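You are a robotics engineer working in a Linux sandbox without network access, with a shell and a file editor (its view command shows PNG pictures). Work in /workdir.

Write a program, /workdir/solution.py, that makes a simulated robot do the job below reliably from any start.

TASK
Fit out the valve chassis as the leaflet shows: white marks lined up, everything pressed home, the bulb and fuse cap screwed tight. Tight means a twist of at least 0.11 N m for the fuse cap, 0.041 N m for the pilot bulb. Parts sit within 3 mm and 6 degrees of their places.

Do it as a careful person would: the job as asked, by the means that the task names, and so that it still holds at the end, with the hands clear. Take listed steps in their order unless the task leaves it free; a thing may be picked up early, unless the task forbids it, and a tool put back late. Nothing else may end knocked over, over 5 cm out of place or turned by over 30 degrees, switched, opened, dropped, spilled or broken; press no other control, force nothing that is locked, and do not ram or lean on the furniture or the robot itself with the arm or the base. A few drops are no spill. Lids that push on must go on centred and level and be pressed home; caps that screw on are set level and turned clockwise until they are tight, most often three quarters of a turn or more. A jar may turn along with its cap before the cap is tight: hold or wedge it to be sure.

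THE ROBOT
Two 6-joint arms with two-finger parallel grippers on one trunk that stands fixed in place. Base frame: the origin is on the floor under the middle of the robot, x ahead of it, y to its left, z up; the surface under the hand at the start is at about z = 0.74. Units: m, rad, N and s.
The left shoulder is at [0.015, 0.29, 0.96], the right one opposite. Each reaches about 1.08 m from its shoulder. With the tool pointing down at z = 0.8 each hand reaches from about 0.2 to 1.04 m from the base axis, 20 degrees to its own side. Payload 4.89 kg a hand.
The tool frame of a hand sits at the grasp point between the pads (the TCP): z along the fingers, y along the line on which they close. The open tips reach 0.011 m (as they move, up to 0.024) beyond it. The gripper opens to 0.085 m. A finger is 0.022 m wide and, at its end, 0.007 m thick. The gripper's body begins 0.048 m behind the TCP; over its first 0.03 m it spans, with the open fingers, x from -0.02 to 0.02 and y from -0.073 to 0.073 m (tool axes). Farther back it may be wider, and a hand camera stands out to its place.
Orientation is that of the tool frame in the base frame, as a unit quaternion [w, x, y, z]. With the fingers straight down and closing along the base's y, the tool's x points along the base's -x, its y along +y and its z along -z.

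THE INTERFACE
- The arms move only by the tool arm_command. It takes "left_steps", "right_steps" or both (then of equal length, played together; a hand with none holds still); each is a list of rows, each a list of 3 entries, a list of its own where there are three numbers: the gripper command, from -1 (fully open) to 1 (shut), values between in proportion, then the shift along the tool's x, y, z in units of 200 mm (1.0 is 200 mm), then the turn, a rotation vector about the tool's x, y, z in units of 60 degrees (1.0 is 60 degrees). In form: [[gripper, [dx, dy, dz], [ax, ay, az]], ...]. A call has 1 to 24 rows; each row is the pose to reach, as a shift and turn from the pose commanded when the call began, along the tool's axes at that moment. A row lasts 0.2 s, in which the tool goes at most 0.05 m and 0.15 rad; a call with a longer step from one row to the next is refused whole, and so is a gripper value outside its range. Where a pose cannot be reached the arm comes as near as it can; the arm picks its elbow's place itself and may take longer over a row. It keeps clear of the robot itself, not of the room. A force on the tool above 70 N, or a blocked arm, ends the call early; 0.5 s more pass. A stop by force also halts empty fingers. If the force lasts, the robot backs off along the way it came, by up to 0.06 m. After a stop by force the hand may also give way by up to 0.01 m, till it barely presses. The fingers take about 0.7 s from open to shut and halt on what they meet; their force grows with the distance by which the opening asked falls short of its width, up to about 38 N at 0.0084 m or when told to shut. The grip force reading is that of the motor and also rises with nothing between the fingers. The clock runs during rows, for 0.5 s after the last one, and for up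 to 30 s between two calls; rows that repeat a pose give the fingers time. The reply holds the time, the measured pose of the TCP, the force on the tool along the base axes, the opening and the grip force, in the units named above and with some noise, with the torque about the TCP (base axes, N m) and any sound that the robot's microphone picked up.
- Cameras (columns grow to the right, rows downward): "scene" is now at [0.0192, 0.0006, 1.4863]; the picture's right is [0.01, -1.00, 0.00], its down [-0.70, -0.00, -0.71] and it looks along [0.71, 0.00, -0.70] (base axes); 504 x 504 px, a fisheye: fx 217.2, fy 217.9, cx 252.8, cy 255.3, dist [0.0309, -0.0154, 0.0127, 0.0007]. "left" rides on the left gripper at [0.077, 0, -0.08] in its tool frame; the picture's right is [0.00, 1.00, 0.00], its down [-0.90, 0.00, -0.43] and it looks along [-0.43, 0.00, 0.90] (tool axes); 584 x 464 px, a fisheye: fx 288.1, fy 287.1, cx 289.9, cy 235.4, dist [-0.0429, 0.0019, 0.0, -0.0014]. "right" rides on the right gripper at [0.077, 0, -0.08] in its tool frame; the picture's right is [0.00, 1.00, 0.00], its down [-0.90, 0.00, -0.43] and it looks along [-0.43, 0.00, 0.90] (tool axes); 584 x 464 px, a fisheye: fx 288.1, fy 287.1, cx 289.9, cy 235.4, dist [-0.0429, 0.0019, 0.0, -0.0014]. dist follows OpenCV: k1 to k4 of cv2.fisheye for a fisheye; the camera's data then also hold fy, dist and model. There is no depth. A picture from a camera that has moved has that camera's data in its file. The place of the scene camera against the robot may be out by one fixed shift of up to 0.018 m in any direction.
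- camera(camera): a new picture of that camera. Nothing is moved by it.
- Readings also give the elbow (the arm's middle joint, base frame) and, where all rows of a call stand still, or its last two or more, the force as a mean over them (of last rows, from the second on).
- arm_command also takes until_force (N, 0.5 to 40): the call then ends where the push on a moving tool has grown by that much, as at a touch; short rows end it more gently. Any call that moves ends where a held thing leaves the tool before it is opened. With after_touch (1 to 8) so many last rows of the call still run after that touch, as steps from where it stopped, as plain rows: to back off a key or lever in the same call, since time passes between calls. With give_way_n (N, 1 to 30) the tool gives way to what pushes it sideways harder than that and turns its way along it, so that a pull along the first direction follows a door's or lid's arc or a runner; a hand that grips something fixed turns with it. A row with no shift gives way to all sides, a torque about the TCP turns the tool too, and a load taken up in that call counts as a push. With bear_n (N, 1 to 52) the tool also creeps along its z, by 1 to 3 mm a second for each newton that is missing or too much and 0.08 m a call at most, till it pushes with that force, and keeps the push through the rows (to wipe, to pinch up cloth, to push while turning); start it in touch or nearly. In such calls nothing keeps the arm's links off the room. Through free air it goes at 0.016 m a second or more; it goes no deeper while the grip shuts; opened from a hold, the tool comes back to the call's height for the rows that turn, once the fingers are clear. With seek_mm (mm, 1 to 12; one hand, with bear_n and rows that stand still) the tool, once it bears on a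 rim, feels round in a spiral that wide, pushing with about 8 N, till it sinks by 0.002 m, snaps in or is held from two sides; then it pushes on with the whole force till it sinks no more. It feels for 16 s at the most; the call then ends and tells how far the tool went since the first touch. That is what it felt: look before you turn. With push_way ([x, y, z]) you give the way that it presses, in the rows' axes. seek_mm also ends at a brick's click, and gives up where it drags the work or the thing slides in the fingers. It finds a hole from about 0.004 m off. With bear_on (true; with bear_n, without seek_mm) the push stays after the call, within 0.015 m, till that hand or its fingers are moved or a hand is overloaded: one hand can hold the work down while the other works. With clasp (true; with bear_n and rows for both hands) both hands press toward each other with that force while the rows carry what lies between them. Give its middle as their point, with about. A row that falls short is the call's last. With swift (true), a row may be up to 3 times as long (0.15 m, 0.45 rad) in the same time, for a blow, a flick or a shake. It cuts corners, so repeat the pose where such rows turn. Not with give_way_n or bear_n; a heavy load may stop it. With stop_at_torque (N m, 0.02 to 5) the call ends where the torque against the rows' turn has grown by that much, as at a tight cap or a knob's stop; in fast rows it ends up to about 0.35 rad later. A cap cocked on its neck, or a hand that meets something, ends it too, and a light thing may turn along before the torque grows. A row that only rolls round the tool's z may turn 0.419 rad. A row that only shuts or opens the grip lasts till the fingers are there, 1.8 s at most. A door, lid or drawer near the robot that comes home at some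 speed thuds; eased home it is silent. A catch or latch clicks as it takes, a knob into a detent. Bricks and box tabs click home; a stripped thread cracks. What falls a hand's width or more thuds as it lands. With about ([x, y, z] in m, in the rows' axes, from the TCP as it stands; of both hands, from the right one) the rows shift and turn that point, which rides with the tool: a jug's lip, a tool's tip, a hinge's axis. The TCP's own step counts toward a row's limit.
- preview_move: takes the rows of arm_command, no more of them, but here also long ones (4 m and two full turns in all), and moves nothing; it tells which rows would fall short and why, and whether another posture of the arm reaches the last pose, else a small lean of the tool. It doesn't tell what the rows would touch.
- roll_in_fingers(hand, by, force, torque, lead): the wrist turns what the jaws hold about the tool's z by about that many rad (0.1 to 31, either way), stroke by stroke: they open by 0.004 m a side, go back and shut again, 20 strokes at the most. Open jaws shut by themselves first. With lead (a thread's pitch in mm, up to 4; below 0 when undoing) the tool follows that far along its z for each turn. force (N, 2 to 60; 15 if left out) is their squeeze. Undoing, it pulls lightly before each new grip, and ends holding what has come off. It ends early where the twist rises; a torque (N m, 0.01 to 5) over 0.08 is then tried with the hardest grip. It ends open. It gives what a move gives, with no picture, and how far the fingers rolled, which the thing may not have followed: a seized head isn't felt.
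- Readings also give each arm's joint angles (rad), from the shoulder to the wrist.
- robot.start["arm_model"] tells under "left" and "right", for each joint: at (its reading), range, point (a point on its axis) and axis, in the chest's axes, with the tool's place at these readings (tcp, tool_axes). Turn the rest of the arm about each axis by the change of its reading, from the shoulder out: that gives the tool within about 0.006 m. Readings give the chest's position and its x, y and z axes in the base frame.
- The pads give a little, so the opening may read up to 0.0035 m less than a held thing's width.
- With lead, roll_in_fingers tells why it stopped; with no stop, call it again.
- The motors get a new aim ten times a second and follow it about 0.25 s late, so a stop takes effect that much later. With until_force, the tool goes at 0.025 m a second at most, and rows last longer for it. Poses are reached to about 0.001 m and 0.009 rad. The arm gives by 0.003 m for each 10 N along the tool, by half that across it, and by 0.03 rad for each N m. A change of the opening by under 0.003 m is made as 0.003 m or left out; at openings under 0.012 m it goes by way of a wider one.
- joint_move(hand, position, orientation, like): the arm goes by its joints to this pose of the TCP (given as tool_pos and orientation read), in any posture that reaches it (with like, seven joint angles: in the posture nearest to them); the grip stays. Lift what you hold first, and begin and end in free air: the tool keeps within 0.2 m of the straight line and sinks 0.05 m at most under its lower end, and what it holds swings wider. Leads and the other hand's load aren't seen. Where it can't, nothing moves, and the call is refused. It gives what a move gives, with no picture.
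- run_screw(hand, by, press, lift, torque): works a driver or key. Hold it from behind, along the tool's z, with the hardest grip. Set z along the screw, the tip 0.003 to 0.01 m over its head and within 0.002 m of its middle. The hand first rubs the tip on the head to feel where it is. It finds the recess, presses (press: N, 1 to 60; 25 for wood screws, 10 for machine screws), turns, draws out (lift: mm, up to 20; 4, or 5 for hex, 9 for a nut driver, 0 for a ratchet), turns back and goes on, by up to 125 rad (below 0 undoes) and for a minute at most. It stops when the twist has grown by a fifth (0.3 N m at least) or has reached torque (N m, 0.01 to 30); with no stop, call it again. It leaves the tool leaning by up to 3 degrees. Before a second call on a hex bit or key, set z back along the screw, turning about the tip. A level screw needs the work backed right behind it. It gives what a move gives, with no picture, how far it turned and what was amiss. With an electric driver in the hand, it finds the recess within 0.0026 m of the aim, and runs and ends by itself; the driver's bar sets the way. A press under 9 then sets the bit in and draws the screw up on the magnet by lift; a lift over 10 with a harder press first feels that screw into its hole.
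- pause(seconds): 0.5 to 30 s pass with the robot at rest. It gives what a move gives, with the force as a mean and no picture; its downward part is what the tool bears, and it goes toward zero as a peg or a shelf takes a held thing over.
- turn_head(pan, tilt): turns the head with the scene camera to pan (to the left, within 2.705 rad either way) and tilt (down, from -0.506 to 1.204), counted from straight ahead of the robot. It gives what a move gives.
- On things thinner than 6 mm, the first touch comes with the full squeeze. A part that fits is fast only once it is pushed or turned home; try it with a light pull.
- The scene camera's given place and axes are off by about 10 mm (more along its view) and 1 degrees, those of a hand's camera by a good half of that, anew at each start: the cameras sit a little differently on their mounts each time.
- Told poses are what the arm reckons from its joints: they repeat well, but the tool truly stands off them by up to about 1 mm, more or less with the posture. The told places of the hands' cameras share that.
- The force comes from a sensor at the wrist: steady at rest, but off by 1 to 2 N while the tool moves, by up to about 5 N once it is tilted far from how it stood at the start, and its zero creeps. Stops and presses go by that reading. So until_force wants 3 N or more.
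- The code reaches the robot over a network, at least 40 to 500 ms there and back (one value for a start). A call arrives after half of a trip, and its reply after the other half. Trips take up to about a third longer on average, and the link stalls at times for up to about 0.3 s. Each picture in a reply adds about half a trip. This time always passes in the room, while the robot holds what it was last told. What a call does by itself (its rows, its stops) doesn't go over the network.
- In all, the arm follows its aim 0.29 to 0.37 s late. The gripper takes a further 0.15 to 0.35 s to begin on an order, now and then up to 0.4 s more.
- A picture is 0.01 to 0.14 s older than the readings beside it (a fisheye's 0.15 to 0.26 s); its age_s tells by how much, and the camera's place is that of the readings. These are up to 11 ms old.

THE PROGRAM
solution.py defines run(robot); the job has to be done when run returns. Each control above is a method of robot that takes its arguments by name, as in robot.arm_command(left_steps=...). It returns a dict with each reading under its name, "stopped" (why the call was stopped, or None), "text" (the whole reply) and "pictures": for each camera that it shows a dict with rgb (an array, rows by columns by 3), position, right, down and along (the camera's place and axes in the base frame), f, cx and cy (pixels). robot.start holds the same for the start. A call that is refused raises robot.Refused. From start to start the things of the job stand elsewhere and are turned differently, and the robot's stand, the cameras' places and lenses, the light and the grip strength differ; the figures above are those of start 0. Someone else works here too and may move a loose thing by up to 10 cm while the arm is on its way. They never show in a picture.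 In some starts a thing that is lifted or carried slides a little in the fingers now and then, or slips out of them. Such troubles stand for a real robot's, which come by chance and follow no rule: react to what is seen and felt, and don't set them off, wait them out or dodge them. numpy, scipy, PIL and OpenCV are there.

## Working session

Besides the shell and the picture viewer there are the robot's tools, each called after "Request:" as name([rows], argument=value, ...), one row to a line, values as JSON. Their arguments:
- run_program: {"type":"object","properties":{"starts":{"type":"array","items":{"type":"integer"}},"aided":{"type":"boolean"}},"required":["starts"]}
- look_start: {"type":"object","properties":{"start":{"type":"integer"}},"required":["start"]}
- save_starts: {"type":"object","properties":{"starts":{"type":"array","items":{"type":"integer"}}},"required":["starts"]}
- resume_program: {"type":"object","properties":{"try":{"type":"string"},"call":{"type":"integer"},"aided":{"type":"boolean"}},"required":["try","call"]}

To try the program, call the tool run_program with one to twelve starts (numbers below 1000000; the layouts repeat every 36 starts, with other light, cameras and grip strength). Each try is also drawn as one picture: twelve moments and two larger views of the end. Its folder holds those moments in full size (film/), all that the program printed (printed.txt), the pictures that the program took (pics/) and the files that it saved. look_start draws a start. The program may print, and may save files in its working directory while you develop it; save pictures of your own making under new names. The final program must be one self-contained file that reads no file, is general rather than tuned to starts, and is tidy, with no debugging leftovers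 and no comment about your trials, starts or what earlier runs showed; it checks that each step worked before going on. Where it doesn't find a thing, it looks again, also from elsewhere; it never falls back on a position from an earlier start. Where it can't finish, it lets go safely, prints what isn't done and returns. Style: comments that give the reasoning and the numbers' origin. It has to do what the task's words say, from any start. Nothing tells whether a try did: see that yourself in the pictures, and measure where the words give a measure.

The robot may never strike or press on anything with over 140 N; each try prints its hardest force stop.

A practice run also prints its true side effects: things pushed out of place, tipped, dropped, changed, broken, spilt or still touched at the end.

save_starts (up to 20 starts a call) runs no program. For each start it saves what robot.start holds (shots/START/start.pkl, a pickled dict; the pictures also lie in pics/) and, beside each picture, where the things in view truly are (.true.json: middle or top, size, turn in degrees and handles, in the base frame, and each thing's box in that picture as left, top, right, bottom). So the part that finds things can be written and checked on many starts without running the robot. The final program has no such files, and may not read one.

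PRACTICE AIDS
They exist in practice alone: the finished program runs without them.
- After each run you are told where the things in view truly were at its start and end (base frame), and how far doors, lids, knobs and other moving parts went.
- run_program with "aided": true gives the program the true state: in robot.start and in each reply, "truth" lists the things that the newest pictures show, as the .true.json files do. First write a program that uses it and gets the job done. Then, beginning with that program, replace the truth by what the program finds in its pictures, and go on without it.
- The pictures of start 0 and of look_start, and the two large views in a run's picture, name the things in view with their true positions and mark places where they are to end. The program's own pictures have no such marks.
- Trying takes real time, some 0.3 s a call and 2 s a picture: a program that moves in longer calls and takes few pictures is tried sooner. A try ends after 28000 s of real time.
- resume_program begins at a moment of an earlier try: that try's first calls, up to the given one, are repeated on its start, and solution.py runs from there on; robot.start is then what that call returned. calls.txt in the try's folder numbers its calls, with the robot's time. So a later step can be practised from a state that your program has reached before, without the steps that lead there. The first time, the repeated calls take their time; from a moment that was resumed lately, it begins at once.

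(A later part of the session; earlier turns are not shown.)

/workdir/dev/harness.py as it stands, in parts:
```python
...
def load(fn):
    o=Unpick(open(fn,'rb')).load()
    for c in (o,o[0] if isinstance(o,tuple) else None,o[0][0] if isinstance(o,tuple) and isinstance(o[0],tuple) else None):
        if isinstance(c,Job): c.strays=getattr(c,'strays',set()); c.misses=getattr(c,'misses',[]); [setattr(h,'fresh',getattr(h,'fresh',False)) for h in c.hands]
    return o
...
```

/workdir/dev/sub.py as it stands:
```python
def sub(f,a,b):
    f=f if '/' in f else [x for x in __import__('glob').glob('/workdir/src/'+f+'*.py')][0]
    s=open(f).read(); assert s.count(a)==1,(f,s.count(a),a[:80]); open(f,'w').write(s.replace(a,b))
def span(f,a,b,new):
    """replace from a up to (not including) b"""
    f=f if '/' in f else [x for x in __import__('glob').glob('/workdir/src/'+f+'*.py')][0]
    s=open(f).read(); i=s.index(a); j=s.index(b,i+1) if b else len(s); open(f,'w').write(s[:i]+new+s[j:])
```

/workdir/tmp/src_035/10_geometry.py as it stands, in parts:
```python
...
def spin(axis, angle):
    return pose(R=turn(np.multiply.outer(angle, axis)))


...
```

View /workdir/runs/037_start50/film.png

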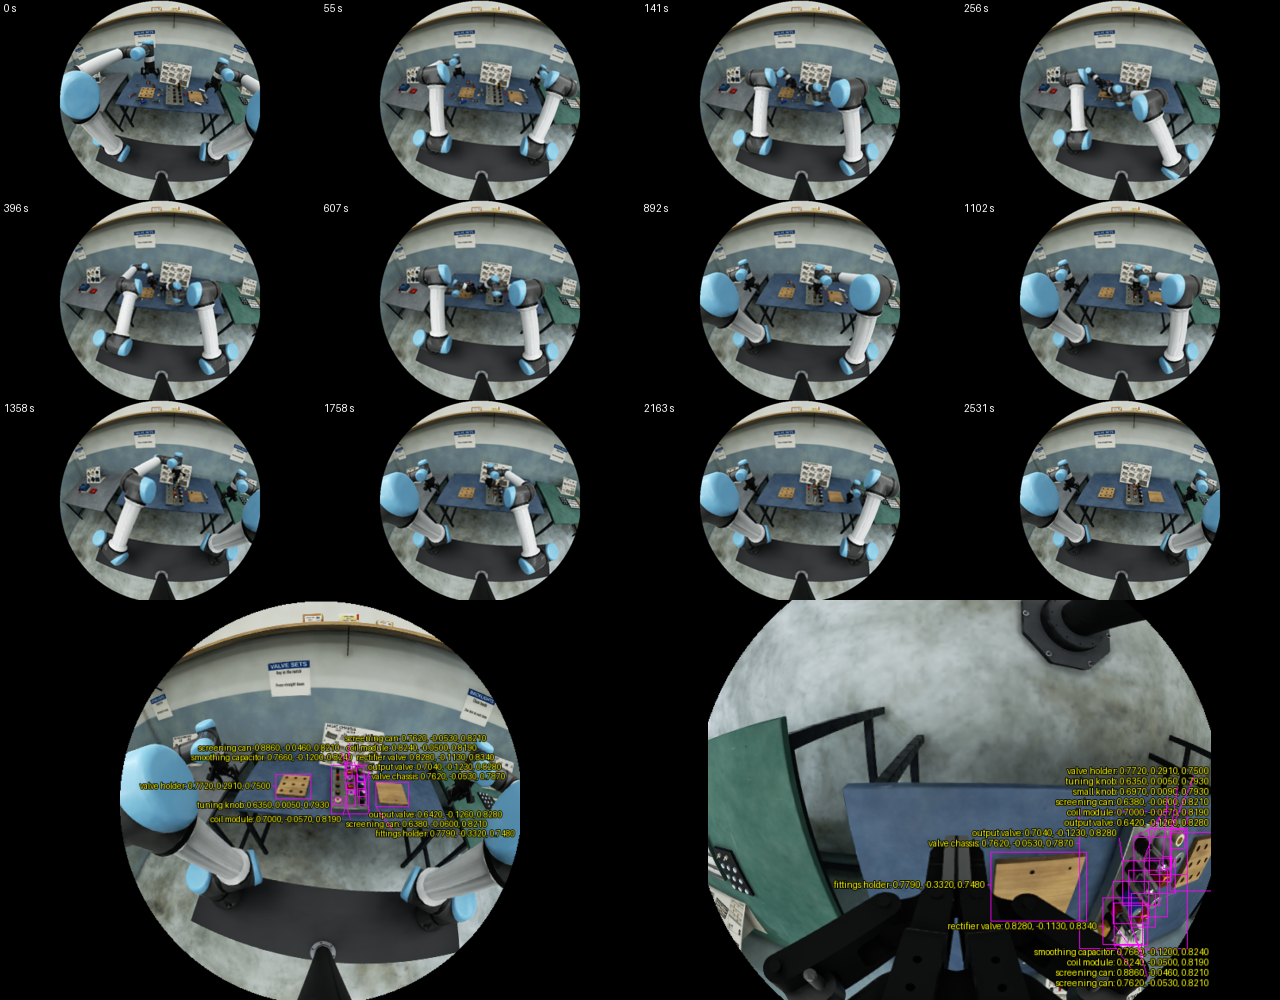

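```bash
cd /workdir; cat dev/harness.py; ls runs/037_start50/rec | tail -5; sed -n 1,140p runs/037_start50/log.txt | cut -c1-220 | sed -n 75,140p
```

```text
"""Dev: wraps src with logging. log.txt = calls, rec/*.pkl = recorded arguments of perception functions."""
import sys, os, time, pickle, traceback, io
sys.path.insert(0,'/workdir/dev')
import core
from core import *
LOG=None; T0=time.time(); N=[0]; CELL=[None]; PICS={}
def log(*a):
    global LOG
    LOG=LOG or open('log.txt','w',buffering=1); print(*a,file=LOG)
def say(*a):
    log('!!',*a); print(*a)
    e=sys.exc_info()[1]
    if e is not None and not isinstance(e,Trouble): log(traceback.format_exc()); print('UNEXPECTED',type(e))
def brief(r,hs):
    o=''
    for h in hs:
        if h+'_tool_pos' in r: o+=' %s p%s F%s M%s w%.1f g%.0f'%(h[0],(np.array(r[h+'_tool_pos'])*1000).round(1).tolist(),np.round(r[h+'_wrist_force'],1).tolist(),np.round(r[h+'_wrist_torque'],3).tolist(),r[h+'_width']*1000,r[h+'_grip_force'])
    x=[l for l in r['text'].split('\n') if not l.startswith(('time','left_','right_','chest','head pan','stopped in')) and 'joints allow' not in l and l.strip()]
    return o+(' STOP '+r['stopped'][:110] if r.get('stopped') else '')+(' '+str(x)[:260] if x else '')
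class Proxy:
    def __init__(s,robot): s.r=robot; s.start=robot.start; s.Refused=robot.Refused; s.truth={}; s.t=0
    def __getattr__(s,name):
        f=getattr(s.r,name)
        def g(**k):
            r=f(**k); N[0]+=1; s.t=r.get('time',s.t)
            if name=='camera':
                log(N[0],'camera',k['camera']); s.seen=r.get('truth')
                for x in s.seen or []: s.truth[x['name'],tuple(x['centre'])]=x
                p=r['pictures'][k['camera']]; PICS[id(p['rgb'])]=N[0]
            else:
                hs=[h for h in SIDE if h+'_steps' in k or k.get('hand')==h] or list(SIDE)
                log(N[0],'t%.1f'%s.t,len(k.get(hs[0]+'_steps',[])),{a:b for a,b in k.items() if not a.endswith('_steps')} or '',brief(r,hs))
            return r
        return g
class Pick(pickle.Pickler):
    def persistent_id(s,o):
        if isinstance(o,Proxy): return ('robot',)
        if isinstance(o,Shape):
            for n,v in SHAPES.items():
                if v is o: return ('shape',n)
            return ('solids',o.solids)
        if isinstance(o,np.ndarray) and o.dtype==np.uint8 and o.ndim==3: return ('jpg',cv2.imencode('.jpg',o,[cv2.IMWRITE_JPEG_QUALITY,97,cv2.IMWRITE_JPEG_SAMPLING_FACTOR,cv2.IMWRITE_JPEG_SAMPLING_FACTOR_444])[1].tobytes())
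class Unpick(pickle.Unpickler):
    def persistent_load(s,p):
        return None if p[0]=='robot' else SHAPES[p[1]] if p[0]=='shape' else Shape(*p[1]) if p[0]=='solids' else cv2.imdecode(np.frombuffer(p[1],np.uint8),1)
def dump(tag,o):
    os.makedirs('rec',exist_ok=True)
    with open('rec/%04d_%s.pkl'%(N[0],tag),'wb') as f: Pick(f).dump(o)
def load(fn):
    o=Unpick(open(fn,'rb')).load()
    for c in (o,o[0] if isinstance(o,tuple) else None,o[0][0] if isinstance(o,tuple) and isinstance(o[0],tuple) else None):
        if isinstance(c,Job): c.strays=getattr(c,'strays',set()); c.misses=getattr(c,'misses',[]); [setattr(h,'fresh',getattr(h,'fresh',False)) for h in c.hands]
    return o
def short(v):
    if isinstance(v,Hand): return v.name
    if isinstance(v,Thing): return '%s%s'%(v.name,(v.middle*1000).round(1).tolist())
    if isinstance(v,np.ndarray) and v.shape==(4,4): return '<%s z%s>'%((v[:3,3]*1000).round(1).tolist(),v[:3,2].round(3).tolist())
    if isinstance(v,np.ndarray): return str(v.round(2).tolist()) if v.size<7 else '..'
    if isinstance(v,(float,np.floating)): return '%.3g'%v
    if isinstance(v,(tuple,list)): return '('+' '.join(map(short,v))+')' if len(v)<6 else '..'
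    return str(v) if isinstance(v,(str,int,bool,type(None))) else '..'
def watch(owner,name,record=False):
    f=getattr(owner,name)
    def g(*a,**k):
        t=time.process_time()
        if record: dump(name,(a,k,getattr(CELL[0].robot,'seen',None)))
        try: r=f(*a,**k)
        except Trouble as e: log('#',name,'TROUBLE',e); raise
        log('#',name,' '.join(short(x) for x in a if isinstance(x,(Hand,Thing,str))),'->',short(r),'cpu %.1f'%(time.process_time()-t)); return r
    setattr(owner,name,g)
def instrument():
    for n in ('grip_in','calibrate','hole_contrast'): watch(core,n,True)
    for n in ('mark_in','fitted_upright'): watch(core,n)
    for n in ('refresh','located'): watch(Job,n,True)
    for n in ('survey','pick_up','plan_pick','hand_over','make_ready','bring_over','enter','push','put_in','straddle','unscrew','screw_tight','press_top','lay_down','plan_shove','shove','search','look_over','check_chassis'): watch(Job,n)
    f=Job.find_missing
    def fm(s,sights,near=None):
        if near is None: dump('find_missing',(s,[x.view for x in sights]))
        n=len(s.loose); f(s,sights,near)
        if s.loose[n:]: log('# found',*[short(p) for p in s.loose[n:]])
    Job.find_missing=fm
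    foot=Fitter.foot
    def ft(hand): r=foot(hand); log('# foot %.1f'%r); return r
    Fitter.foot=staticmethod(ft)
    rec=Job.recover
    def rc(s): dump('state',s); rec(s)
    Job.recover=rc
    fit=Job.fit
    def ff(s,name,at): log('## FIT',name,at,'t',s.robot.t,'N',N[0]); fit(s,name,at)
    Job.fit=ff
    core.print=say
def begin(robot,state=None):
    instrument(); p=Proxy(robot)
    if state:
        c=load(state); c.misses=getattr(c,'misses',[]); c.robot=p; N[0]=int(os.path.basename(state)[:4])
    else: c=Job(p)
    CELL[0]=c; return c
def dev_run(robot,state=None,first=None,last=19):
    c=begin(robot,state)
    try:
        if not state: c.survey()
        for step in JOB[len(c.fitted) if first is None else first:last]: c.fit(*step)
    except (Trouble,robot.Refused) as e: say('STOPPED',len(c.fitted),e)
    dump('state',c); c.stand_clear()
    for e in (-0.08,0.08): dump('final',(c.look_at({c.hands[1]:place(c.chassis.T,np.array([[e,-0.05,0.08]]))[0]},0.2),c.things))
    c.travel({})
def start_number(): return int(os.getcwd().split('start')[-1])
def quick(robot,virtual=0):
    """stored survey of this start; the first `virtual` steps count as fitted obstacles"""
    c=begin(robot,'/workdir/tmp/st/%04d.pkl'%start_number()); N[0]=0; c.doubtful=[]; c.snapped=False; c.halt=None; c.note(robot.start)
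    for h in c.hands: h.aim,h.asked,h.way_out=h.tool,FULL_OPENING,None
    for name,at in JOB[:virtual]: p=Thing(name,SHAPES[name],c.seat_of(name,at)); c.things.append(p); c.fitted.append(p)
    return c
1163_located.pkl
1163_refresh.pkl
1256_state.pkl
1259_final.pkl
1261_final.pkl
# pick_up rectifier[709.3, 467.2, 758.9] -> left cpu 0.7
62 t122.9 23   l p[713.3, 228.5, 826.6] F[-0.6, 3.1, -0.2] M[-0.1, -0.02, 0.39] w32.8 g38 r p[671.0, 165.4, 817.9] F[-0.2, 2.6, -0.9] M[-0.25, -0.05, -0.21] w85.1 g0
63 camera right
64 t125.0 5   l p[712.9, 228.4, 826.7] F[0.3, 3.3, 0.4] M[-0.02, -0.03, 0.29] w32.8 g38
65 camera right
66 t127.8 9   l p[713.1, 228.5, 826.7] F[0.1, 3.5, 0.0] M[-0.1, -0.02, 0.35] w32.8 g38
67 camera right
68 t129.9 5   l p[712.9, 228.7, 827.1] F[-0.1, 3.5, -0.3] M[-0.14, -0.02, 0.35] w32.8 g38
69 camera right
# grip_in rectifier -> (<[35.9, -0.4, 13.4] z[-1.0, 0.004, 0.027]> 0.565) cpu 0.7
# mark_in rectifier -> 2.87 cpu 0.1
70 t135.9 19   l p[746.4, 202.5, 869.2] F[-0.1, 3.2, 0.5] M[-0.16, -0.05, 0.3] w32.8 g37 r p[696.9, 133.5, 903.6] F[-1.1, 3.0, -1.6] M[-0.23, -0.2, -0.4] w51.2 g0
71 t141.0 20   l p[787.6, 172.8, 820.0] F[0.7, 3.9, 0.9] M[-0.33, 0.04, 0.14] w32.8 g38 r p[718.0, 98.4, 877.1] F[-1.1, 3.0, -0.7] M[-0.26, -0.1, -0.42] w51.2 g0
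72 t143.0 6   l p[796.8, 165.5, 810.4] F[-0.8, 3.7, 0.5] M[-0.37, -0.11, 0.24] w32.8 g38 r p[721.1, 90.7, 869.5] F[-0.9, 3.3, -0.4] M[-0.3, -0.08, -0.45] w51.2 g0
73 t147.0 8 {'until_force': 6}  r p[768.1, 133.0, 823.0] F[-1.1, 3.2, -0.5] M[-0.29, -0.12, -0.46] w51.2 g0
74 t148.4 1   r p[768.2, 132.9, 823.1] F[-1.3, 2.7, -0.5] M[-0.24, -0.14, -0.43] w42.0 g0
75 t150.1 1   r p[768.2, 132.9, 823.1] F[-1.0, 2.9, -0.5] M[-0.26, -0.12, -0.42] w39.2 g0
76 t151.6 1   r p[768.0, 132.9, 823.2] F[-1.8, 2.8, -0.1] M[-0.26, -0.09, -0.42] w37.5 g38
77 t153.0 1   l p[796.9, 165.4, 810.5] F[-1.0, 3.5, 1.0] M[-0.35, -0.11, 0.24] w42.3 g0
78 t154.4 3   l p[810.1, 201.3, 857.3] F[-0.8, 2.9, 0.9] M[-0.28, -0.08, 0.2] w42.3 g0
# hand_over left -> right cpu 0.4
79 t160.0 21   l p[791.6, 297.2, 835.3] F[-0.4, 3.0, 0.9] M[-0.21, -0.03, 0.24] w84.8 g0 r p[744.2, 173.1, 851.9] F[-1.2, 2.9, -1.6] M[-0.2, -0.14, -0.36] w37.5 g38
80 t162.8 10   l p[765.0, 293.8, 795.0] F[-0.1, 4.1, 1.8] M[-0.12, -0.06, 0.26] w84.8 g0 r p[750.8, 221.0, 837.0] F[-1.2, 2.9, -1.2] M[-0.22, -0.12, -0.29] w37.5 g38
81 camera left
82 t165.1 6   r p[751.0, 221.5, 837.5] F[-1.0, 3.1, -1.2] M[-0.25, -0.1, -0.29] w37.5 g38
83 camera left
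84 t168.1 8   r p[750.4, 221.6, 837.7] F[-1.0, 3.3, -1.3] M[-0.25, -0.09, -0.3] w37.5 g38
85 camera left
86 t170.2 5   r p[750.4, 221.6, 837.2] F[-1.4, 3.1, -1.3] M[-0.23, -0.12, -0.34] w37.5 g38
87 camera left
# grip_in rectifier -> (<[0.6, -0.1, 78.1] z[0.011, 0.001, -1.0]> 0.736) cpu 0.7
# mark_in rectifier -> 0.00992 cpu 0.1
# make_ready left -> (right 0) cpu 4.0
88 t177.6 22   l p[548.1, 483.1, 1068.2] F[0.3, 1.3, 0.8] M[-0.18, 0.03, 0.01] w84.8 g0 r p[842.6, -52.3, 936.1] F[-0.3, 1.1, -0.8] M[-0.14, -0.04, -0.03] w37.5 g38
89 t180.2 9   l p[481.1, 500.8, 1020.1] F[0.3, -0.3, 0.4] M[0.0, 0.04, -0.01] w84.8 g0 r p[828.0, -115.5, 903.7] F[-0.2, 0.1, -0.4] M[0.0, -0.05, 0.02] w37.5 g38
90 camera right
# fitted_upright chassis[760.8, -52.6, 787.2] -> (<[761.2, -52.6, 740.0] z[0.0, 0.0, 1.0]> 0.838) cpu 0.1
91 t182.8 5 {'until_force': 6}  r p[827.3, -115.5, 876.4] F[-0.2, -0.1, -0.4] M[0.01, -0.04, 0.01] w37.5 g38
92 t184.2 3   r p[827.3, -115.5, 876.5] F[-0.4, 0.1, -0.2] M[-0.01, -0.06, 0.01] w37.5 g37
# bring_over right -> <[827.6, -115.1, 859.1] z[-0.011, -0.002, -1.0]> cpu 0.4
93 t185.4 2   r p[828.5, -114.4, 876.4] F[-0.2, -0.5, -0.5] M[0.08, -0.04, 0.02] w37.5 g38
94 t189.8 21 {'until_force': 10}  r p[828.2, -114.4, 865.1] F[0.0, 0.3, 1.4] M[-0.02, -0.09, 0.02] w37.5 g38 STOP stopped in row 19 (right hand): the force on the tool changed by as much as was asked; the commanded pose 
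# foot 46.7
# foot 46.7
# enter right -> None cpu 0.0
# foot 46.7
95 t191.1 2   r p[828.2, -114.4, 865.1] F[-0.6, 0.1, 2.8] M[-0.02, -0.1, 0.02] w37.5 g38
96 t192.3 2   r p[828.2, -114.4, 865.1] F[-1.2, -0.2, 6.2] M[-0.02, -0.05, 0.02] w37.5 g38
97 t193.5 2   r p[828.3, -114.4, 865.1] F[-1.6, -0.5, 8.3] M[0.0, -0.02, 0.02] w37.5 g38
98 t194.7 2   r p[828.3, -114.4, 864.9] F[-2.2, -0.6, 11.6] M[-0.02, 0.02, 0.01] w37.5 g38
99 t195.9 2   r p[828.0, -114.4, 864.7] F[-1.0, -0.4, 12.5] M[-0.03, -0.05, 0.02] w37.5 g38
100 t197.2 2   r p[828.1, -114.6, 864.7] F[-1.1, -0.4, 13.9] M[-0.03, -0.03, 0.01] w37.5 g38
101 t198.4 2   r p[828.1, -114.6, 864.2] F[-1.6, -0.6, 17.5] M[-0.06, 0.0, 0.02] w37.5 g38
102 t199.6 2   r p[828.0, -114.4, 863.5] F[-1.9, -0.8, 19.4] M[-0.06, 0.06, 0.02] w37.5 g38
103 t200.8 2   r p[827.9, -114.7, 859.7] F[-2.0, -1.5, 15.1] M[0.02, -0.07, 0.02] w37.5 g38 ['heard: snap']
104 t202.0 2   r p[827.8, -114.7, 859.7] F[-0.7, -0.4, 0.7] M[0.03, -0.11, 0.02] w37.5 g38
# push right -> None cpu 0.0
105 t203.5 1   r p[827.9, -114.7, 859.7] F[-0.6, -0.5, 0.5] M[0.06, -0.11, 0.02] w45.9 g0
106 t205.1 4   r p[828.1, -114.5, 926.2] F[-0.3, -0.2, -0.6] M[0.03, -0.07, 0.0] w45.9 g0
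# put_in right -> None cpu 0.4
107 t206.8 1   r p[828.0, -114.5, 926.2] F[-0.5, -0.3, -0.3] M[0.05, -0.1, -0.01] w0.0 g31
108 t208.3 3   l p[480.0, 500.9, 1020.1] F[-0.5, -0.4, 0.1] M[0.02, -0.06, 0.0] w84.8 g0 r p[826.3, -115.4, 930.1] F[-0.4, 0.0, -0.3] M[-0.01, -0.08, 0.01] w0.0 g31
109 t212.7 19 {'until_force': 4}  r p[825.5, -115.6, 908.2] F[-0.9, -0.2, 0.8] M[0.0, -0.12, 0.02] w0.0 g31 STOP stopped in row 19 (right hand): the force on the tool changed by as much as was asked; the commanded pose n
110 t213.9 2   r p[826.1, -115.5, 930.3] F[-0.4, -0.2, -0.3] M[0.04, -0.08, -0.01] w0.0 g30
# press_top rectifier[826.0, -115.4, 832.5] -> 0.0443 cpu 0.1
## FIT capacitor (0, 66) t 213.9 N 110
```

```bash
cd /workdir; export OMP_NUM_THREADS=1; cat > dev/vseat.py <<'E'
"""vseat.py RUN..: for seated parts, true offsets from the seat (chassis axes, mm) over the run"""
import sys,glob; sys.path.insert(0,'/workdir/dev')
from harness import *
TN={'rectifier valve':'rectifier','smoothing capacitor':'capacitor','output valve':'output valve','small valve':'small valve','coil module':'coil','screening can':'can','pilot bulb':'bulb','long fuse':'fuse','bulb hood':'hood','fuse cap':'fuse cap','small knob':'small knob','tuning knob':'tuning knob'}
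for run in sys.argv[1:]:
    hist={}; ch=None
    for fn in sorted(glob.glob('runs/%s/rec/*.pkl'%run)):
        if not fn.endswith(('grip_in.pkl','refresh.pkl','located.pkl')): continue
        tr=load(fn)[2] or []
        for t in tr:
            if t['name']=='valve chassis': ch=t
        if not ch: continue
        yaw=ch['yaw_deg'] if 'yaw_deg' in ch else ch['yaw']
        R=spin(Z,(yaw+90-90)*DEG)[:3,:3]
        for t in tr:
            if t['name'] in TN:
                d=(np.array(t['centre'])-ch['centre'])/MM; a=(yaw+90)*DEG
                v,u=d[0]*np.cos(a)+d[1]*np.sin(a),d[0]*np.sin(a)-d[1]*np.cos(a)
                for i,(n,at) in enumerate(JOB):
                    if n==TN[t['name']] and abs(u-at[0])<8 and abs(v-at[1])<8:
                        hist.setdefault(i,[]).append((int(os.path.basename(fn)[:4]),round(u-at[0],1),round(v-at[1],1),round(t['centre'][2]/MM,1),round(((t.get('yaw_deg',t.get('yaw'))-yaw+180)%360)-180,1),np.round(np.array(t['size'])/MM,1).tolist()))
    print(run)
    for i in sorted(hist):
        h=hist[i]; keep=[h[0]]
        for x in h[1:]:
            if np.abs(np.array(x[1:4])-keep[-1][1:4]).max()>0.55 or abs(x[4]-keep[-1][4])>1.5: keep.append(x)
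        if JOB[i][0] in ('rectifier','capacitor','output valve','small valve','coil') or len(keep)>1: print('  ',JOB[i][0],*keep[-3:])
E
python3 - <<'E'
import sys,glob; sys.path.insert(0,'/workdir/dev')
from harness import *
print(load('runs/037_start50/rec/1163_located.pkl')[2][:3])
E
python3 dev/vseat.py 037_start50
```

```text
[{'name': 'valve chassis', 'centre': [0.762, -0.053, 0.787], 'size': [0.336, 0.2, 0.095], 'yaw': -177.0, 'tilt': 0, 'foot_top_z': [0.74, 0.835]}, {'name': 'rectifier valve', 'centre': [0.828, -0.114, 0.834], 'size': [0.039, 0.039, 0.103], 'yaw': -174.0, 'tilt': 3, 'foot_top_z': [0.781, 0.886]}, {'name': 'smoothing capacitor', 'centre': [0.766, -0.119, 0.824], 'size': [0.032, 0.032, 0.084], 'yaw': -176.0, 'tilt': 0, 'foot_top_z': [0.782, 0.866]}]
037_start50
   rectifier (236, np.float64(0.4), np.float64(0.3), 833.0, -1.0, [39.0, 39.0, 103.0]) (613, np.float64(0.3), np.float64(-1.7), 834.0, 3.0, [39.0, 39.0, 103.0]) (908, np.float64(-0.7), np.float64(-1.6), 834.0, 3.0, [39.0, 39.0, 103.0])
   capacitor (236, np.float64(0.5), np.float64(1.1), 823.0, 0.0, [32.0, 32.0, 84.0]) (613, np.float64(0.5), np.float64(0.1), 824.0, 1.0, [32.0, 32.0, 84.0]) (908, np.float64(-0.5), np.float64(0.1), 824.0, 1.0, [32.0, 32.0, 84.0])
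   output valve (613, np.float64(0.6), np.float64(0.8), 829.0, 0.0, [32.0, 32.0, 95.0]) (671, np.float64(0.6), np.float64(0.8), 828.0, 0.0, [32.0, 32.0, 95.0]) (908, np.float64(-0.4), np.float64(0.9), 828.0, 0.0, [32.0, 32.0, 95.0])
   output valve (295, np.float64(0.6), np.float64(-0.4), 829.0, 0.0, [32.0, 32.0, 95.0]) (613, np.float64(0.7), np.float64(0.6), 829.0, 0.0, [32.0, 32.0, 95.0]) (908, np.float64(-0.3), np.float64(0.6), 828.0, 0.0, [32.0, 32.0, 95.0])
   small valve (355, np.float64(-0.1), np.float64(0.5), 819.0, -1.0, [29.0, 29.0, 76.0]) (613, np.float64(0.8), np.float64(-0.6), 819.0, 0.0, [29.0, 29.0, 76.0]) (908, np.float64(-0.2), np.float64(-0.5), 819.0, 0.0, [29.0, 29.0, 76.0])
   small valve (414, np.float64(-0.0), np.float64(0.0), 819.0, 0.0, [29.0, 29.0, 76.0])
   small valve (470, np.float64(0.1), np.float64(-0.5), 819.0, -1.0, [29.0, 29.0, 76.0]) (596, np.float64(0.2), np.float64(1.5), 820.0, -1.0, [29.0, 29.0, 76.0]) (613, np.float64(0.3), np.float64(2.5), 820.0, -1.0, [29.0, 29.0, 76.0])
   coil (533, np.float64(-0.1), np.float64(0.2), 819.0, 0.0, [32.0, 32.0, 76.0]) (613, np.float64(0.9), np.float64(0.2), 819.0, 1.0, [32.0, 32.0, 76.0]) (908, np.float64(-0.1), np.float64(0.2), 819.0, 1.0, [32.0, 32.0, 76.0])
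   coil (613, np.float64(0.1), np.float64(0.7), 819.0, 0.0, [32.0, 32.0, 76.0]) (908, np.float64(-0.9), np.float64(0.8), 819.0, 0.0, [32.0, 32.0, 76.0]) (1049, np.float64(0.1), np.float64(0.7), 819.0, 0.0, [32.0, 32.0, 76.0])
   can (671, np.float64(0.8), np.float64(-0.6), 821.0, -172.0, [38.0, 38.0, 81.0]) (908, np.float64(-0.2), np.float64(-0.5), 821.0, -172.0, [38.0, 38.0, 81.0])
   can (823, np.float64(0.2), np.float64(0.5), 821.0, 30.0, [38.0, 38.0, 81.0]) (908, np.float64(-0.8), np.float64(0.6), 821.0, 30.0, [38.0, 38.0, 81.0]) (1049, np.float64(0.2), np.float64(0.5), 821.0, 30.0, [38.0, 38.0, 81.0])
   bulb (908, np.float64(-0.6), np.float64(-0.5), 801.0, -82.0, [12.0, 12.0, 27.0]) (1049, np.float64(0.5), np.float64(0.4), 801.0, -82.0, [12.0, 12.0, 27.0])
   hood (994, np.float64(-0.6), np.float64(-0.5), 802.0, -105.0, [21.0, 21.0, 34.0]) (1049, np.float64(0.5), np.float64(0.4), 802.0, -105.0, [21.0, 21.0, 34.0])
```

```bash
cd /workdir; export OMP_NUM_THREADS=1; python3 - <<'E'
import sys; sys.path.insert(0,'dev')
from sub import *
f='/workdir/dev/vseat.py'
span(f,"                        hist.setdefault","    print(run)","                        hist.setdefault(i,[]).append((int(os.path.basename(fn)[:4]),round(float(u-at[0])),round(float(v-at[1])),round(t['centre'][2]/MM),round(((t['yaw']-yaw+180)%360)-180),t['tilt']))\n")
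span(f,"        h=hist[i]",None,"""        h=hist[i]; keep=[h[0]]; last=h[0]
        for x in h[1:]:
            if x[5]!=keep[-1][5] or abs(x[4]-keep[-1][4])>1.5 and JOB[i][0]!='fuse' or np.abs(np.array(x[1:4])-keep[-1][1:4]).max()>1.5: keep+=[last,x] if last is not keep[-1] else [x]
            last=x
        if len(keep)>1 or h[0][5]>1 or max(map(abs,h[0][1:3]))>1: print('  ',i,JOB[i][0],*keep[-5:])
""")
E
python3 dev/vseat.py 037_start{39,43,45} > tmp/o1 & python3 dev/vseat.py 037_start{47,50,54} > tmp/o2; wait; cat tmp/o1 tmp/o2
```

```text
037_start39
   3 output valve (291, 0, 0, 829, 0, 0) (308, 0, 0, 829, 0, 0) (326, 0, -3, 829, 1, 3) (942, 1, -2, 829, 1, 3) (992, 0, -1, 829, 1, 3)
037_start43
   0 rectifier (123, -1, 0, 833, 0, 1) (157, -1, 0, 833, 0, 1) (184, 0, 0, 833, 0, 0) (675, 0, 0, 833, 0, 0) (701, 0, 0, 833, 0, 1)
   5 small valve (489, 0, 0, 819, 0, 0) (525, 0, 0, 819, 0, 0) (577, 0, 1, 819, 0, 1) (980, 0, 0, 819, 0, 1) (1030, 0, 0, 819, 0, 0)
037_start45
037_start47
   6 small valve (496, 0, 0, 819, 0, 1) (530, 0, 0, 819, 0, 1) (561, 0, 0, 819, 0, 0) (860, 0, 0, 819, 0, 0) (904, 0, 0, 819, 0, 1)
   7 coil (617, 0, 0, 819, 0, 0) (716, 0, 0, 819, 0, 0) (737, 0, 0, 819, 0, 1) (991, 0, 0, 819, 0, 1) (1041, 0, 0, 819, 0, 0)
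037_start50
   0 rectifier (112, 0, -1, 833, -1, 0) (598, 0, 0, 833, -1, 0) (613, 0, -2, 834, 3, 3)
   1 capacitor (355, 1, 1, 823, 0, 2) (598, 1, 1, 823, 0, 2) (613, 0, 0, 824, 1, 1) (862, 0, 0, 824, 1, 1) (908, -1, 0, 824, 1, 0)
   6 small valve (470, 0, 0, 819, -1, 0) (550, 0, 0, 819, -1, 0) (596, 0, 1, 820, -1, 3)
037_start54
```

```bash
cd /workdir; awk '/^307 /,/^327 /' runs/037_start39/log.txt | cut -c1-250; echo; awk '/^594 /,/^614 /' runs/037_start50/log.txt | cut -c1-250
```

```text
307 t595.1 5   l p[730.4, 188.1, 812.9] F[-0.8, 2.0, -1.7] M[-0.29, -0.02, 0.21] w25.3 g45
308 camera right
# grip_in small valve -> (<[43.4, -0.1, 10.8] z[-0.992, 0.0, 0.127]> 0.671) cpu 0.8
# mark_in small valve -> None cpu 0.1
309 t602.7 24   l p[719.0, 185.2, 815.1] F[-0.6, 1.7, -1.0] M[-0.2, -0.07, 0.18] w25.3 g44 r p[615.3, 127.9, 873.4] F[0.8, 0.8, 1.6] M[-0.13, 0.22, 0.0] w38.0 g0
310 t607.3 19   l p[695.3, 181.0, 821.4] F[-0.4, 0.9, -1.3] M[-0.18, -0.03, 0.11] w25.3 g45 r p[615.2, 127.8, 873.5] F[1.0, 0.6, 2.0] M[-0.11, 0.28, 0.03] w38.0 g0
311 t611.4 16   l p[679.4, 180.6, 826.3] F[0.1, 0.9, -1.0] M[-0.16, -0.01, 0.05] w25.3 g45 r p[615.2, 127.8, 873.5] F[0.7, 1.1, 1.8] M[-0.15, 0.23, -0.01] w38.0 g0
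312 t614.5 6 {'until_force': 6}  r p[650.2, 153.7, 839.4] F[-0.2, 0.6, 2.2] M[-0.15, 0.17, -0.03] w38.0 g0 ['the right forearm leant on something, up to 13 N']
313 t615.9 1   r p[650.5, 153.4, 838.2] F[-0.3, 0.5, 2.4] M[-0.15, 0.18, -0.03] w30.0 g0 ['the right forearm leant on something, up to 12 N']
314 t617.5 1   r p[650.4, 153.9, 836.9] F[-0.2, 0.7, 2.3] M[-0.18, 0.14, -0.05] w26.4 g1 ['the right forearm leant on something, up to 8 N']
315 t618.9 1   r p[650.4, 153.9, 837.0] F[-0.4, 0.6, 2.3] M[-0.13, 0.12, -0.03] w26.4 g39
316 t620.4 1   l p[679.4, 180.6, 826.4] F[0.0, 0.9, -0.7] M[-0.15, -0.02, 0.06] w34.0 g0
317 t621.8 3   l p[705.8, 214.8, 868.1] F[-1.0, 2.0, -0.8] M[-0.28, -0.1, 0.21] w34.0 g0
# hand_over left -> right cpu 0.4
318 t627.2 20   l p[688.7, 225.0, 854.8] F[-0.7, 1.9, -1.4] M[-0.23, -0.02, 0.22] w85.1 g0 r p[573.7, 152.1, 853.8] F[-0.4, 0.4, 2.7] M[-0.07, 0.33, -0.03] w26.4 g38
319 t630.2 11   l p[643.4, 209.3, 805.4] F[-0.2, 2.0, -1.1] M[-0.23, 0.02, 0.22] w85.1 g0 r p[577.5, 162.2, 828.4] F[0.0, 0.6, 2.7] M[-0.04, 0.38, -0.06] w26.4 g38
320 camera left
321 t632.3 5   r p[577.5, 162.2, 828.4] F[-0.8, 0.9, 2.9] M[-0.06, 0.37, -0.1] w26.4 g39
322 camera left
323 t635.1 9   r p[577.6, 162.3, 828.5] F[-0.9, 0.9, 2.4] M[-0.04, 0.28, -0.11] w26.4 g39
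324 camera left
325 t637.2 5   r p[577.5, 162.3, 828.4] F[-0.5, 0.6, 2.5] M[-0.02, 0.32, -0.07] w26.4 g39
326 camera left
# grip_in small valve -> (<[9.4, -0.1, 78.0] z[-0.171, 0.001, -0.985]> 0.704) cpu 0.8
# mark_in small valve -> 5.52 cpu 0.1
327 t643.3 20   l p[707.7, 273.0, 854.6] F[-0.2, 1.1, -0.7] M[-0.16, -0.01, 0.14] w85.1 g0 r p[587.4, 192.5, 870.0] F[-0.8, 0.1, 2.0] M[0.0, 0.16, -0.01] w26.4 g39

594 t1130.1 2   r p[699.0, -56.1, 905.5] F[-0.2, -1.3, -0.9] M[0.17, -0.01, -0.01] w0.0 g24
# press_top coil[698.9, -55.7, 819.0] -> 0.244 cpu 0.2
## FIT can (-124, 0) t 1130.1 N 594
# plan_pick can[912.4, -446.5, 758.9] -> (2.07 right <[-12.9, 0.0, 42.0] z[1.0, -0.0, -0.0]> 0.056) cpu 0.2
# plan_pick can[786.4, -474.4, 758.8] -> (2.05 right <[-12.9, 0.0, 42.0] z[1.0, -0.0, -0.0]> 0.056) cpu 0.2
# plan_pick can[654.5, -336.9, 758.6] -> (1.82 left <[-15.4, 4.1, 37.0] z[0.966, -0.259, -0.0]> 0.056) cpu 0.1
# plan_pick can[654.5, -336.9, 758.6] -> (1.82 left <[-15.4, 4.1, 37.0] z[0.966, -0.259, -0.0]> 0.056) cpu 0.1
595 t1136.6 23   l p[647.1, -282.1, 840.3] F[0.0, 0.6, 0.4] M[-0.15, 0.06, -0.02] w85.1 g0 r p[483.3, -500.8, 1022.1] F[0.5, -0.8, -0.6] M[0.11, 0.08, 0.02] w0.0 g24
596 camera left
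# refresh  -> None cpu 0.1
# plan_pick can[654.5, -336.9, 758.6] -> (1.65 left <[-15.4, 4.1, 37.0] z[0.966, -0.259, -0.0]> 0.056) cpu 0.1
597 t1139.1 6   l p[632.8, -332.2, 841.5] F[-0.8, -0.5, -0.4] M[0.01, -0.1, -0.01] w56.0 g0 r p[480.0, -500.2, 1019.8] F[0.4, -0.5, -0.3] M[0.08, 0.04, 0.01] w0.0 g24
598 camera left
# refresh  -> None cpu 0.1
# located can[654.5, -336.9, 758.6] -> <[639.7, -374.9, 758.7] z[0.351, 0.936, 0.0]> cpu 0.2
599 t1140.6 1   l p[638.5, -334.7, 812.3] F[0.3, -0.4, 0.9] M[0.01, 0.12, -0.03] w56.0 g0
600 t1143.0 5 {'until_force': 6}  l p[648.5, -339.3, 773.7] F[-0.1, -0.8, 0.6] M[0.05, 0.04, -0.01] w56.0 g0
601 t1144.4 1   l p[648.5, -339.4, 773.8] F[-0.1, -0.7, 0.4] M[0.04, 0.04, -0.02] w41.2 g0
602 t1146.1 1   l p[648.5, -339.4, 773.8] F[-0.3, -0.4, 0.5] M[0.01, 0.01, -0.02] w38.1 g0
603 t1147.5 1   l p[648.5, -339.3, 773.9] F[-0.4, -0.7, 1.4] M[0.06, 0.03, 0.0] w37.5 g38
604 t1149.0 3   l p[648.5, -339.2, 786.3] F[-0.6, -0.5, 0.0] M[0.01, -0.02, -0.02] w37.5 g38
605 t1150.4 3   l p[648.2, -338.5, 843.3] F[-0.5, 0.3, 0.3] M[-0.11, -0.02, -0.03] w37.5 g38
# pick_up can[653.9, -336.9, 758.7] -> left cpu 0.7
606 t1154.9 16   l p[795.8, -261.9, 867.0] F[-0.5, 3.3, 1.3] M[-0.21, 0.0, 0.05] w37.5 g38 r p[799.0, -324.4, 828.9] F[-0.9, 1.5, -0.9] M[-0.07, -0.04, -0.11] w85.1 g0
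607 camera right
608 t1157.0 5   l p[795.7, -262.2, 867.1] F[-0.8, 3.5, 1.5] M[-0.21, 0.0, 0.1] w37.5 g38
609 camera right
610 t1159.8 8   l p[795.5, -261.9, 867.2] F[-0.3, 2.9, 1.1] M[-0.2, 0.05, 0.03] w37.5 g38
611 camera right
612 t1162.1 6   l p[795.7, -262.1, 867.1] F[-0.7, 4.5, 1.5] M[-0.3, 0.02, 0.07] w37.5 g37
613 camera right
# grip_in can -> (<[36.5, 0.3, 16.0] z[-1.0, -0.004, -0.0]> 0.692) cpu 0.7
614 t1168.5 21   l p[723.8, -332.2, 851.1] F[0.5, 3.1, 2.1] M[-0.01, 0.04, 0.05] w37.5 g38 r p[745.3, -404.1, 874.8] F[-0.3, 0.2, -0.6] M[-0.04, -0.01, 0.02] w85.1 g0
```

```bash
cd /workdir; cat src/60_moving.py
```

```text
# ---------------------------------------------------------------- moving

class Trouble(Exception):
    """A step didn't work; the text says what was seen or felt."""


class Arm:
    """An arm at each of a stack of tool poses, as points and balls, to test its gaps."""

    def __init__(self, name, tools, opening, load=None, fine=True):
        self.tools, self.shapes = tools, [(gripper(opening), np.eye(4))] + ([load] if load else [])
        points = np.vstack([place(T, shape.hull if fine else shape.skin[0][:250]) for shape, T in self.shapes])
        self.points = place(tools, points)
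        # Only the finger tips are known to a millimetre; farther back the hand gets up to 3 mm more.
        self.padding = np.clip((-points[:, 2] - 10 * MM) / 10, 0, 3 * MM)
        q = inverse(name, tools)
        self.reached = room_in_joints(q) > -0.05
        links = forward(name, np.nan_to_num(q, nan=1.0))[1]
        self.balls = np.concatenate([np.linspace(a, b, n, axis=1) for (a, b, _), n in zip(links, BALLS)], 1)
        self.radii = np.repeat([radius for _, _, radius in links], BALLS)

    def gaps(self, things, within=0.02):
        """The gap to each thing (first axis) at each pose."""
        gaps = np.full((len(things) + 1, len(self.tools)), within)
        for points, radii in ((self.points, self.padding), (self.balls, self.radii)):
            low, high = points.min((0, 1)), points.max((0, 1))
            for row, thing in zip(gaps, things):
                size = norm(thing.shape.highs.max(0) - thing.shape.lows.min(0)) / 2
                if norm(np.clip(thing.middle, low, high) - thing.middle) < size + within + radii.max():
                    row[:] = np.minimum(row, (thing.gap(points, within + radii.max()) - radii).min(1))
        return np.where(self.reached, gaps, -1.0)

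    def gap_to(self, other, within=0.02):
        """The gap to the other arm at each pair of poses."""
        gap = (norm(self.balls[:, :, None] - other.balls[:, None]) - self.radii[:, None] - other.radii).min((1, 2))
        for a, b in ((self, other), (other, self)):
            for shape, T in a.shapes:
                frame = inv(a.tools @ T)
                gap = np.minimum(gap, shape.gap(place(frame, b.points), within).min(1))
                gap = np.minimum(gap, (shape.gap(place(frame, b.balls), within + b.radii.max()) - b.radii).min(1))
        return gap


BALLS = (6, 3, 8, 3, 3, 4)  # along each link
ROW_SHIFT, ROW_TURN = 0.046, 0.138  # a row may go 0.05 m and 0.15 rad
GUARD = 6  # N: well over the 2 N by which the force reading wanders in a move
TRAVEL_GAP = 0.018


def first_good(order, test, most=300, batch=12):
    """The first index of that order that passes the test, which takes them by batches."""
    for start in range(0, min(len(order), most), batch):
        good = test(order[start:start + batch])
        if good.any():
            return order[start + good.argmax()]
    return None


def ranked(costs):
    return np.argsort(costs)[:np.isfinite(costs).sum()]


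class Hand:
    def __init__(self, name, start):
        self.name, self.offset = name, np.zeros(3)  # offset: from this arm's reckoning to the common frame
        self.read(start)
        self.aim, self.asked = self.tool, FULL_OPENING
        told = start["pictures"][name]
        self.mount = inv(self.tool) @ pose(told["position"], axes(told["along"], np.array(told["right"])))
        self.part, self.grip = None, None  # what it holds, and that thing's pose in the tool's frame
        self.measured = None  # the opening at which that pose was measured
        self.fresh = False  # whether that pose is still the one in which the part stood upright on the bench
        self.way_out = None  # while it is in among things: the pose in free air that it came from
        self.rest = pose([0.48, 0.5 * SIDE[name], 1.02], axes(-Z, -X))

    def read(self, reply):
        w, *xyz = reply[self.name + "_orientation"]
        self.tool = pose(reply[self.name + "_tool_pos"] + self.offset, Rotation.from_quat([*xyz, w]).as_matrix())
        self.opening = reply[self.name + "_width"]
        self.force, self.torque = (np.array(reply[f"{self.name}_wrist_{k}"]) for k in ("force", "torque"))

    def at(self, tools, fine=False):
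        """This arm as it is now, but at these tool poses."""
        if self.part:
            return Arm(self.name, tools, self.opening, (self.part.shape, self.grip), fine)
        return Arm(self.name, tools, max(self.opening, self.asked), None, fine)

    def body(self):
        """The hand and the arm as things that may hide others."""
        links = forward(self.name, np.nan_to_num(inverse(self.name, self.tool), nan=1.0))[1]
        return [Thing("hand", gripper(self.opening), self.tool)] + [
            Thing("link", Shape(rod("robot", (-15, norm(b - a) / MM + 15), radius / MM)),
                  pose(a, axes(b - a, np.array([0.3, 0.5, 0.8])))) for a, b, radius in links]

    def eyeing(self, eyes, aways, rolls):
        """Tool poses whose camera looks from the eyes back along these directions, over its own fingers."""
        return pose(eyes, axes(-aways, Z)) @ spin(Z, rolls) @ spin(X, -12 * DEG) @ inv(self.mount)

    def strain(self, tools):
        """What it costs to go to these poses: a little for the way, more near the joints' limits."""
        q = inverse(self.name, tools)
        room = room_in_joints(q)
        way = np.abs(q - np.nan_to_num(inverse(self.name, self.aim))) @ [1, 1, 1, 1, 1, 0.5]
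        return np.where(room > 0, 0.04 * way + np.maximum(1 - room / 0.2, 0) ** 2 / 2, np.inf)


class Mover:
    """Moves both arms among the things that it knows of."""

    def __init__(self, robot):
        self.robot, self.reply = robot, robot.start
        self.halt = None  # why the last move was stopped
        self.snapped = False  # whether a snap has been heard since this was last cleared
        self.hands = [Hand(name, robot.start) for name in SIDE]
        self.things = [ENDLESS_BENCH]
        self.doubtful = []  # places where things may no longer be as they were seen

    def other(self, hand):
        return self.hands[hand is self.hands[0]]

    def note(self, reply):
        self.reply, self.snapped = reply, self.snapped or "snap" in reply["text"]
        for hand in self.hands:
            hand.read(reply)

    def play(self, paths, hold=0, **options):
        """Take each hand through its poses, one a row, and hold the last. False if the call was stopped."""
        paths = {hand: np.concatenate([path] + [path[-1:]] * hold) for hand, path in paths.items()}
        while len(next(iter(paths.values()))):
            rows = {hand: inv(hand.aim) @ path[:24] for hand, path in paths.items()}
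            # A rotation vector jumps at half a turn, so a call ends before that.
            count = min(int(np.cumprod(norm(turn_of(r)) < 2.6).sum()) for r in rows.values())
            steps = {hand.name + "_steps": [[1 - 2 * hand.asked / FULL_OPENING, (T[:3, 3] / 0.2).round(6).tolist(),
                                             (turn_of(T) / (60 * DEG)).round(6).tolist()] for T in r[:count]]
                     for hand, r in rows.items()}
            self.note(self.robot.arm_command(**steps, **options))
            # Rows count from the commanded pose. Where the robot has changed that by itself, or has
            # had time to settle on it, the measured pose stands for it.
            self.halt = self.reply["stopped"] or ("out of reach" in self.reply["text"] and "a pose was out of reach")
            settled = hold >= 2 and all(len(path) == count for path in paths.values())
            for hand, path in paths.items():
                hand.aim = hand.tool if self.halt or settled else path[count - 1]
            self.notice_losses()
            if self.halt:
                return False
            paths = {hand: path[count:] for hand, path in paths.items()}
        return True

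    def notice_losses(self):
        """Jaws that are told to shut do so once the part has left them; it takes them a moment."""
        for hand in self.hands:
            if hand.part and self.halt and "force" not in self.halt:
                self.note(self.robot.pause(seconds=1.5))
            if hand.part and hand.opening < 1.5 * MM:
                name, hand.part = hand.part.name, None
                self.doubtful.append(place(hand.tool, hand.grip[None, :3, 3])[0])
                raise Trouble(f"the {name} left the {hand.name} hand")

    def glide(self, hand, goal, step=ROW_SHIFT, turn_step=ROW_TURN, **options):
        """Go straight to a pose."""
        way = inv(hand.aim) @ goal
        count = int(max(norm(way[:3, 3]) / step, norm(turn_of(way)) / turn_step)) + 1
        return self.play({hand: between(hand.aim, goal, np.arange(1, count + 1) / count)}, **options)

    def stay(self, hand, rows):
        self.play({hand: hand.aim[None]}, hold=rows)

    def set_jaws(self, hand, opening):
        hand.asked = float(np.clip(opening, 0, FULL_OPENING))
        self.stay(hand, 0)

    def leg(self, a, b, least):
        """Tool poses of both arms between two postures (2 x 6 joint angles), at most a row apart."""
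        shares = np.linspace(0, 1, 41)
        for _ in range(2):
            tools = [forward(h.name, q0 + np.outer(shares, q1 - q0))[0] for h, q0, q1 in zip(self.hands, a, b)]
            ways = np.array([inv(T[:-1]) @ T[1:] for T in tools])
            rows = np.maximum(norm(ways[..., :3, 3]) / ROW_SHIFT, norm(turn_of(ways)) / ROW_TURN).max(0)
            done = np.concatenate([[0], np.cumsum(rows + 1e-9)])
            shares = np.interp(np.linspace(0, done[-1], int(done[-1] * least) + 2), done, shares)
        return tools

    def clearance(self, tools):
        left, right = (hand.at(T) for hand, T in zip(self.hands, tools))
        return np.min([*left.gaps(self.things), *right.gaps(self.things), left.gap_to(right)], 0)

    def route(self, start, end):
        """Postures from start to end with a clear way from each to the next, or None."""
        def tools_at(q):
            return [forward(hand.name, angles[None])[0] for hand, angles in zip(self.hands, q)]

        def clear(a, b):
            gaps = self.clearance(self.leg(a, b, 1.5))
            # An end that lies nearer to something may keep that gap for the first few rows.
            ramp = 3 * MM * np.maximum(np.arange(len(gaps)) - 2, 0) - 1.5 * MM
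            wanted = [ramp + (max(gap, 3 * MM) if q is start or q is end else 1.0)
                      for q, gap in ((a, gaps[0]), (b, gaps[-1]))]
            return np.all((gaps >= np.minimum(np.minimum(wanted[0], wanted[1][::-1]), TRAVEL_GAP))[int(a is start):])

        def changed(q, change):
            new = np.array([inverse(h.name, change(h, T[0])) for h, T in zip(self.hands, tools_at(q))])
            return np.where(room_in_joints(new)[:, None] > 0, new, q)

        def stops():
            """First the obvious ones: one arm after the other, higher up, drawn back, at rest. Then any near a way."""
            rest = np.array([inverse(hand.name, hand.rest) for hand in self.hands])
            yield from np.array([[start[0], end[1]], [end[0], start[1]]])
            for shift in np.array([[0, 0, 0.07], [-0.03, 0.06, 0.1], [-0.1, 0.1, 0.15]]):
                for q in ((start + end) / 2, start, end):
                    yield changed(q, lambda hand, T: pose(shift * [1, SIDE[hand.name], 1]) @ T)
                    yield changed(q, lambda hand, T: backed(T, shift[2]))
            yield rest
            for tree in ways * 150:
                base = tree[RANDOM.integers(len(tree))][-1]
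                q = base + RANDOM.random((2, 1)) ** 3 * (rest - base) + RANDOM.normal(0, 0.1, (2, 6))
                yield np.clip(q, JOINT_LOW, JOINT_HIGH)

        if clear(start, end):
            return [start, end]
        # Two trees of clear ways grow from the ends until a stop joins them.
        ways = ([[start]], [[end]])
        for stop in stops():
            if self.clearance(tools_at(stop))[0] < TRAVEL_GAP:
                continue
            for tree in ways:
                near = tree[:1] + sorted(tree[1:], key=lambda way: norm((way[-1] - stop).ravel()))[:2]
                tree += itertools.islice((way + [stop] for way in near if clear(way[-1], stop)), 1)
            out, back = (tree[-1] for tree in ways)
            if out[-1] is back[-1]:
                return out + back[-2::-1]
        return None

    def loosen(self, hand):
        """No route begins at the very end of the reach, or in touch with a thing: feel a short way out, upward."""
        if hand.at(hand.aim[None]).gaps(self.things).min() > 0:
            return
        steps = RANDOM.normal(0, [0.02] * 3 + [0.05] * 3, (400, 6))
        steps[:, 2] = np.abs(steps[:, 2])
        tools = pose(steps[:, :3]) @ hand.aim @ pose(R=turn(steps[:, 3:]))
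        costs = hand.strain(tools) + 20 * norm(steps[:, :2]) + 2 * norm(steps[:, 3:])
        best = first_good(ranked(costs), lambda batch: hand.at(tools[batch]).gaps(self.things).min(0) > 0.005)
        if best is not None:
            self.glide(hand, tools[best], step=0.01, until_force=GUARD)

    def travel(self, goals, hold=2):
        """Through free air to these tool poses; a hand without a goal goes to its resting place."""
        for hand in self.hands:
            self.loosen(hand)
        goals = [goals.get(hand, hand.rest) for hand in self.hands]
        start = np.array([inverse(hand.name, hand.aim) for hand in self.hands])
        end = np.array([inverse(hand.name, T) for hand, T in zip(self.hands, goals)])
        postures = self.route(start, end) if np.isfinite([start, end]).all() else None
        if postures is None:
            raise Trouble("no clear way for the arms")
        for hand in self.hands:
            hand.way_out = None
        # Each leg begins with the end of the one before: a row of rest, so that no corner is cut.
        paths = np.concatenate([self.leg(a, b, 1) for a, b in zip(postures, postures[1:])], 1)[:, 1:]
        if not self.play(dict(zip(self.hands, paths)), hold):
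            raise Trouble("stopped on the way: " + self.halt)

    def look(self, hand):
        picture = self.robot.camera(camera=hand.name)["pictures"][hand.name]
        return self.view_of(hand, picture)

    def view_of(self, hand, picture):
        other = self.other(hand)
        return View(picture, hand.name, hand.tool, hand.mount, hand.body()[:1] + other.body(), other.tool)

    def vantage(self, hand, point, distance, shun=()):
        """A tool pose whose camera sees the point from above, but not from the shunned places; or None."""
        slant, heading, roll, farther = grid(np.arange(5, 60, 15) * DEG, *[np.arange(12) * 30 * DEG] * 2, [1, 1.3, 1.7])
        away = level(heading) * np.sin(slant)[:, None] + np.outer(np.cos(slant), Z)
        eyes = point + away * distance * farther[:, None]
        # The fingers fill the picture's lower part, so the point is put 15 degrees above its middle.
        tools = pose(eyes, axes(-away, level(roll))) @ spin(X, -15 * DEG) @ inv(hand.mount)
        costs = hand.strain(tools) + slant + 2 * np.log(farther)
        for eye in shun:
            costs += 4 * np.maximum(0.6 - angle_between(away, eye - point), 0)
        for hiding in ([t for t in self.things if t.gap(point, MM) > 0], []):
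            best = first_good(ranked(costs), lambda batch: (hand.at(tools[batch]).gaps(self.things).min(0) > 0.015) & [
                unhidden(eye, point[None], hiding, [])[0] for eye in eyes[batch]])
            if best is not None:
                return tools[best]
        return None
```

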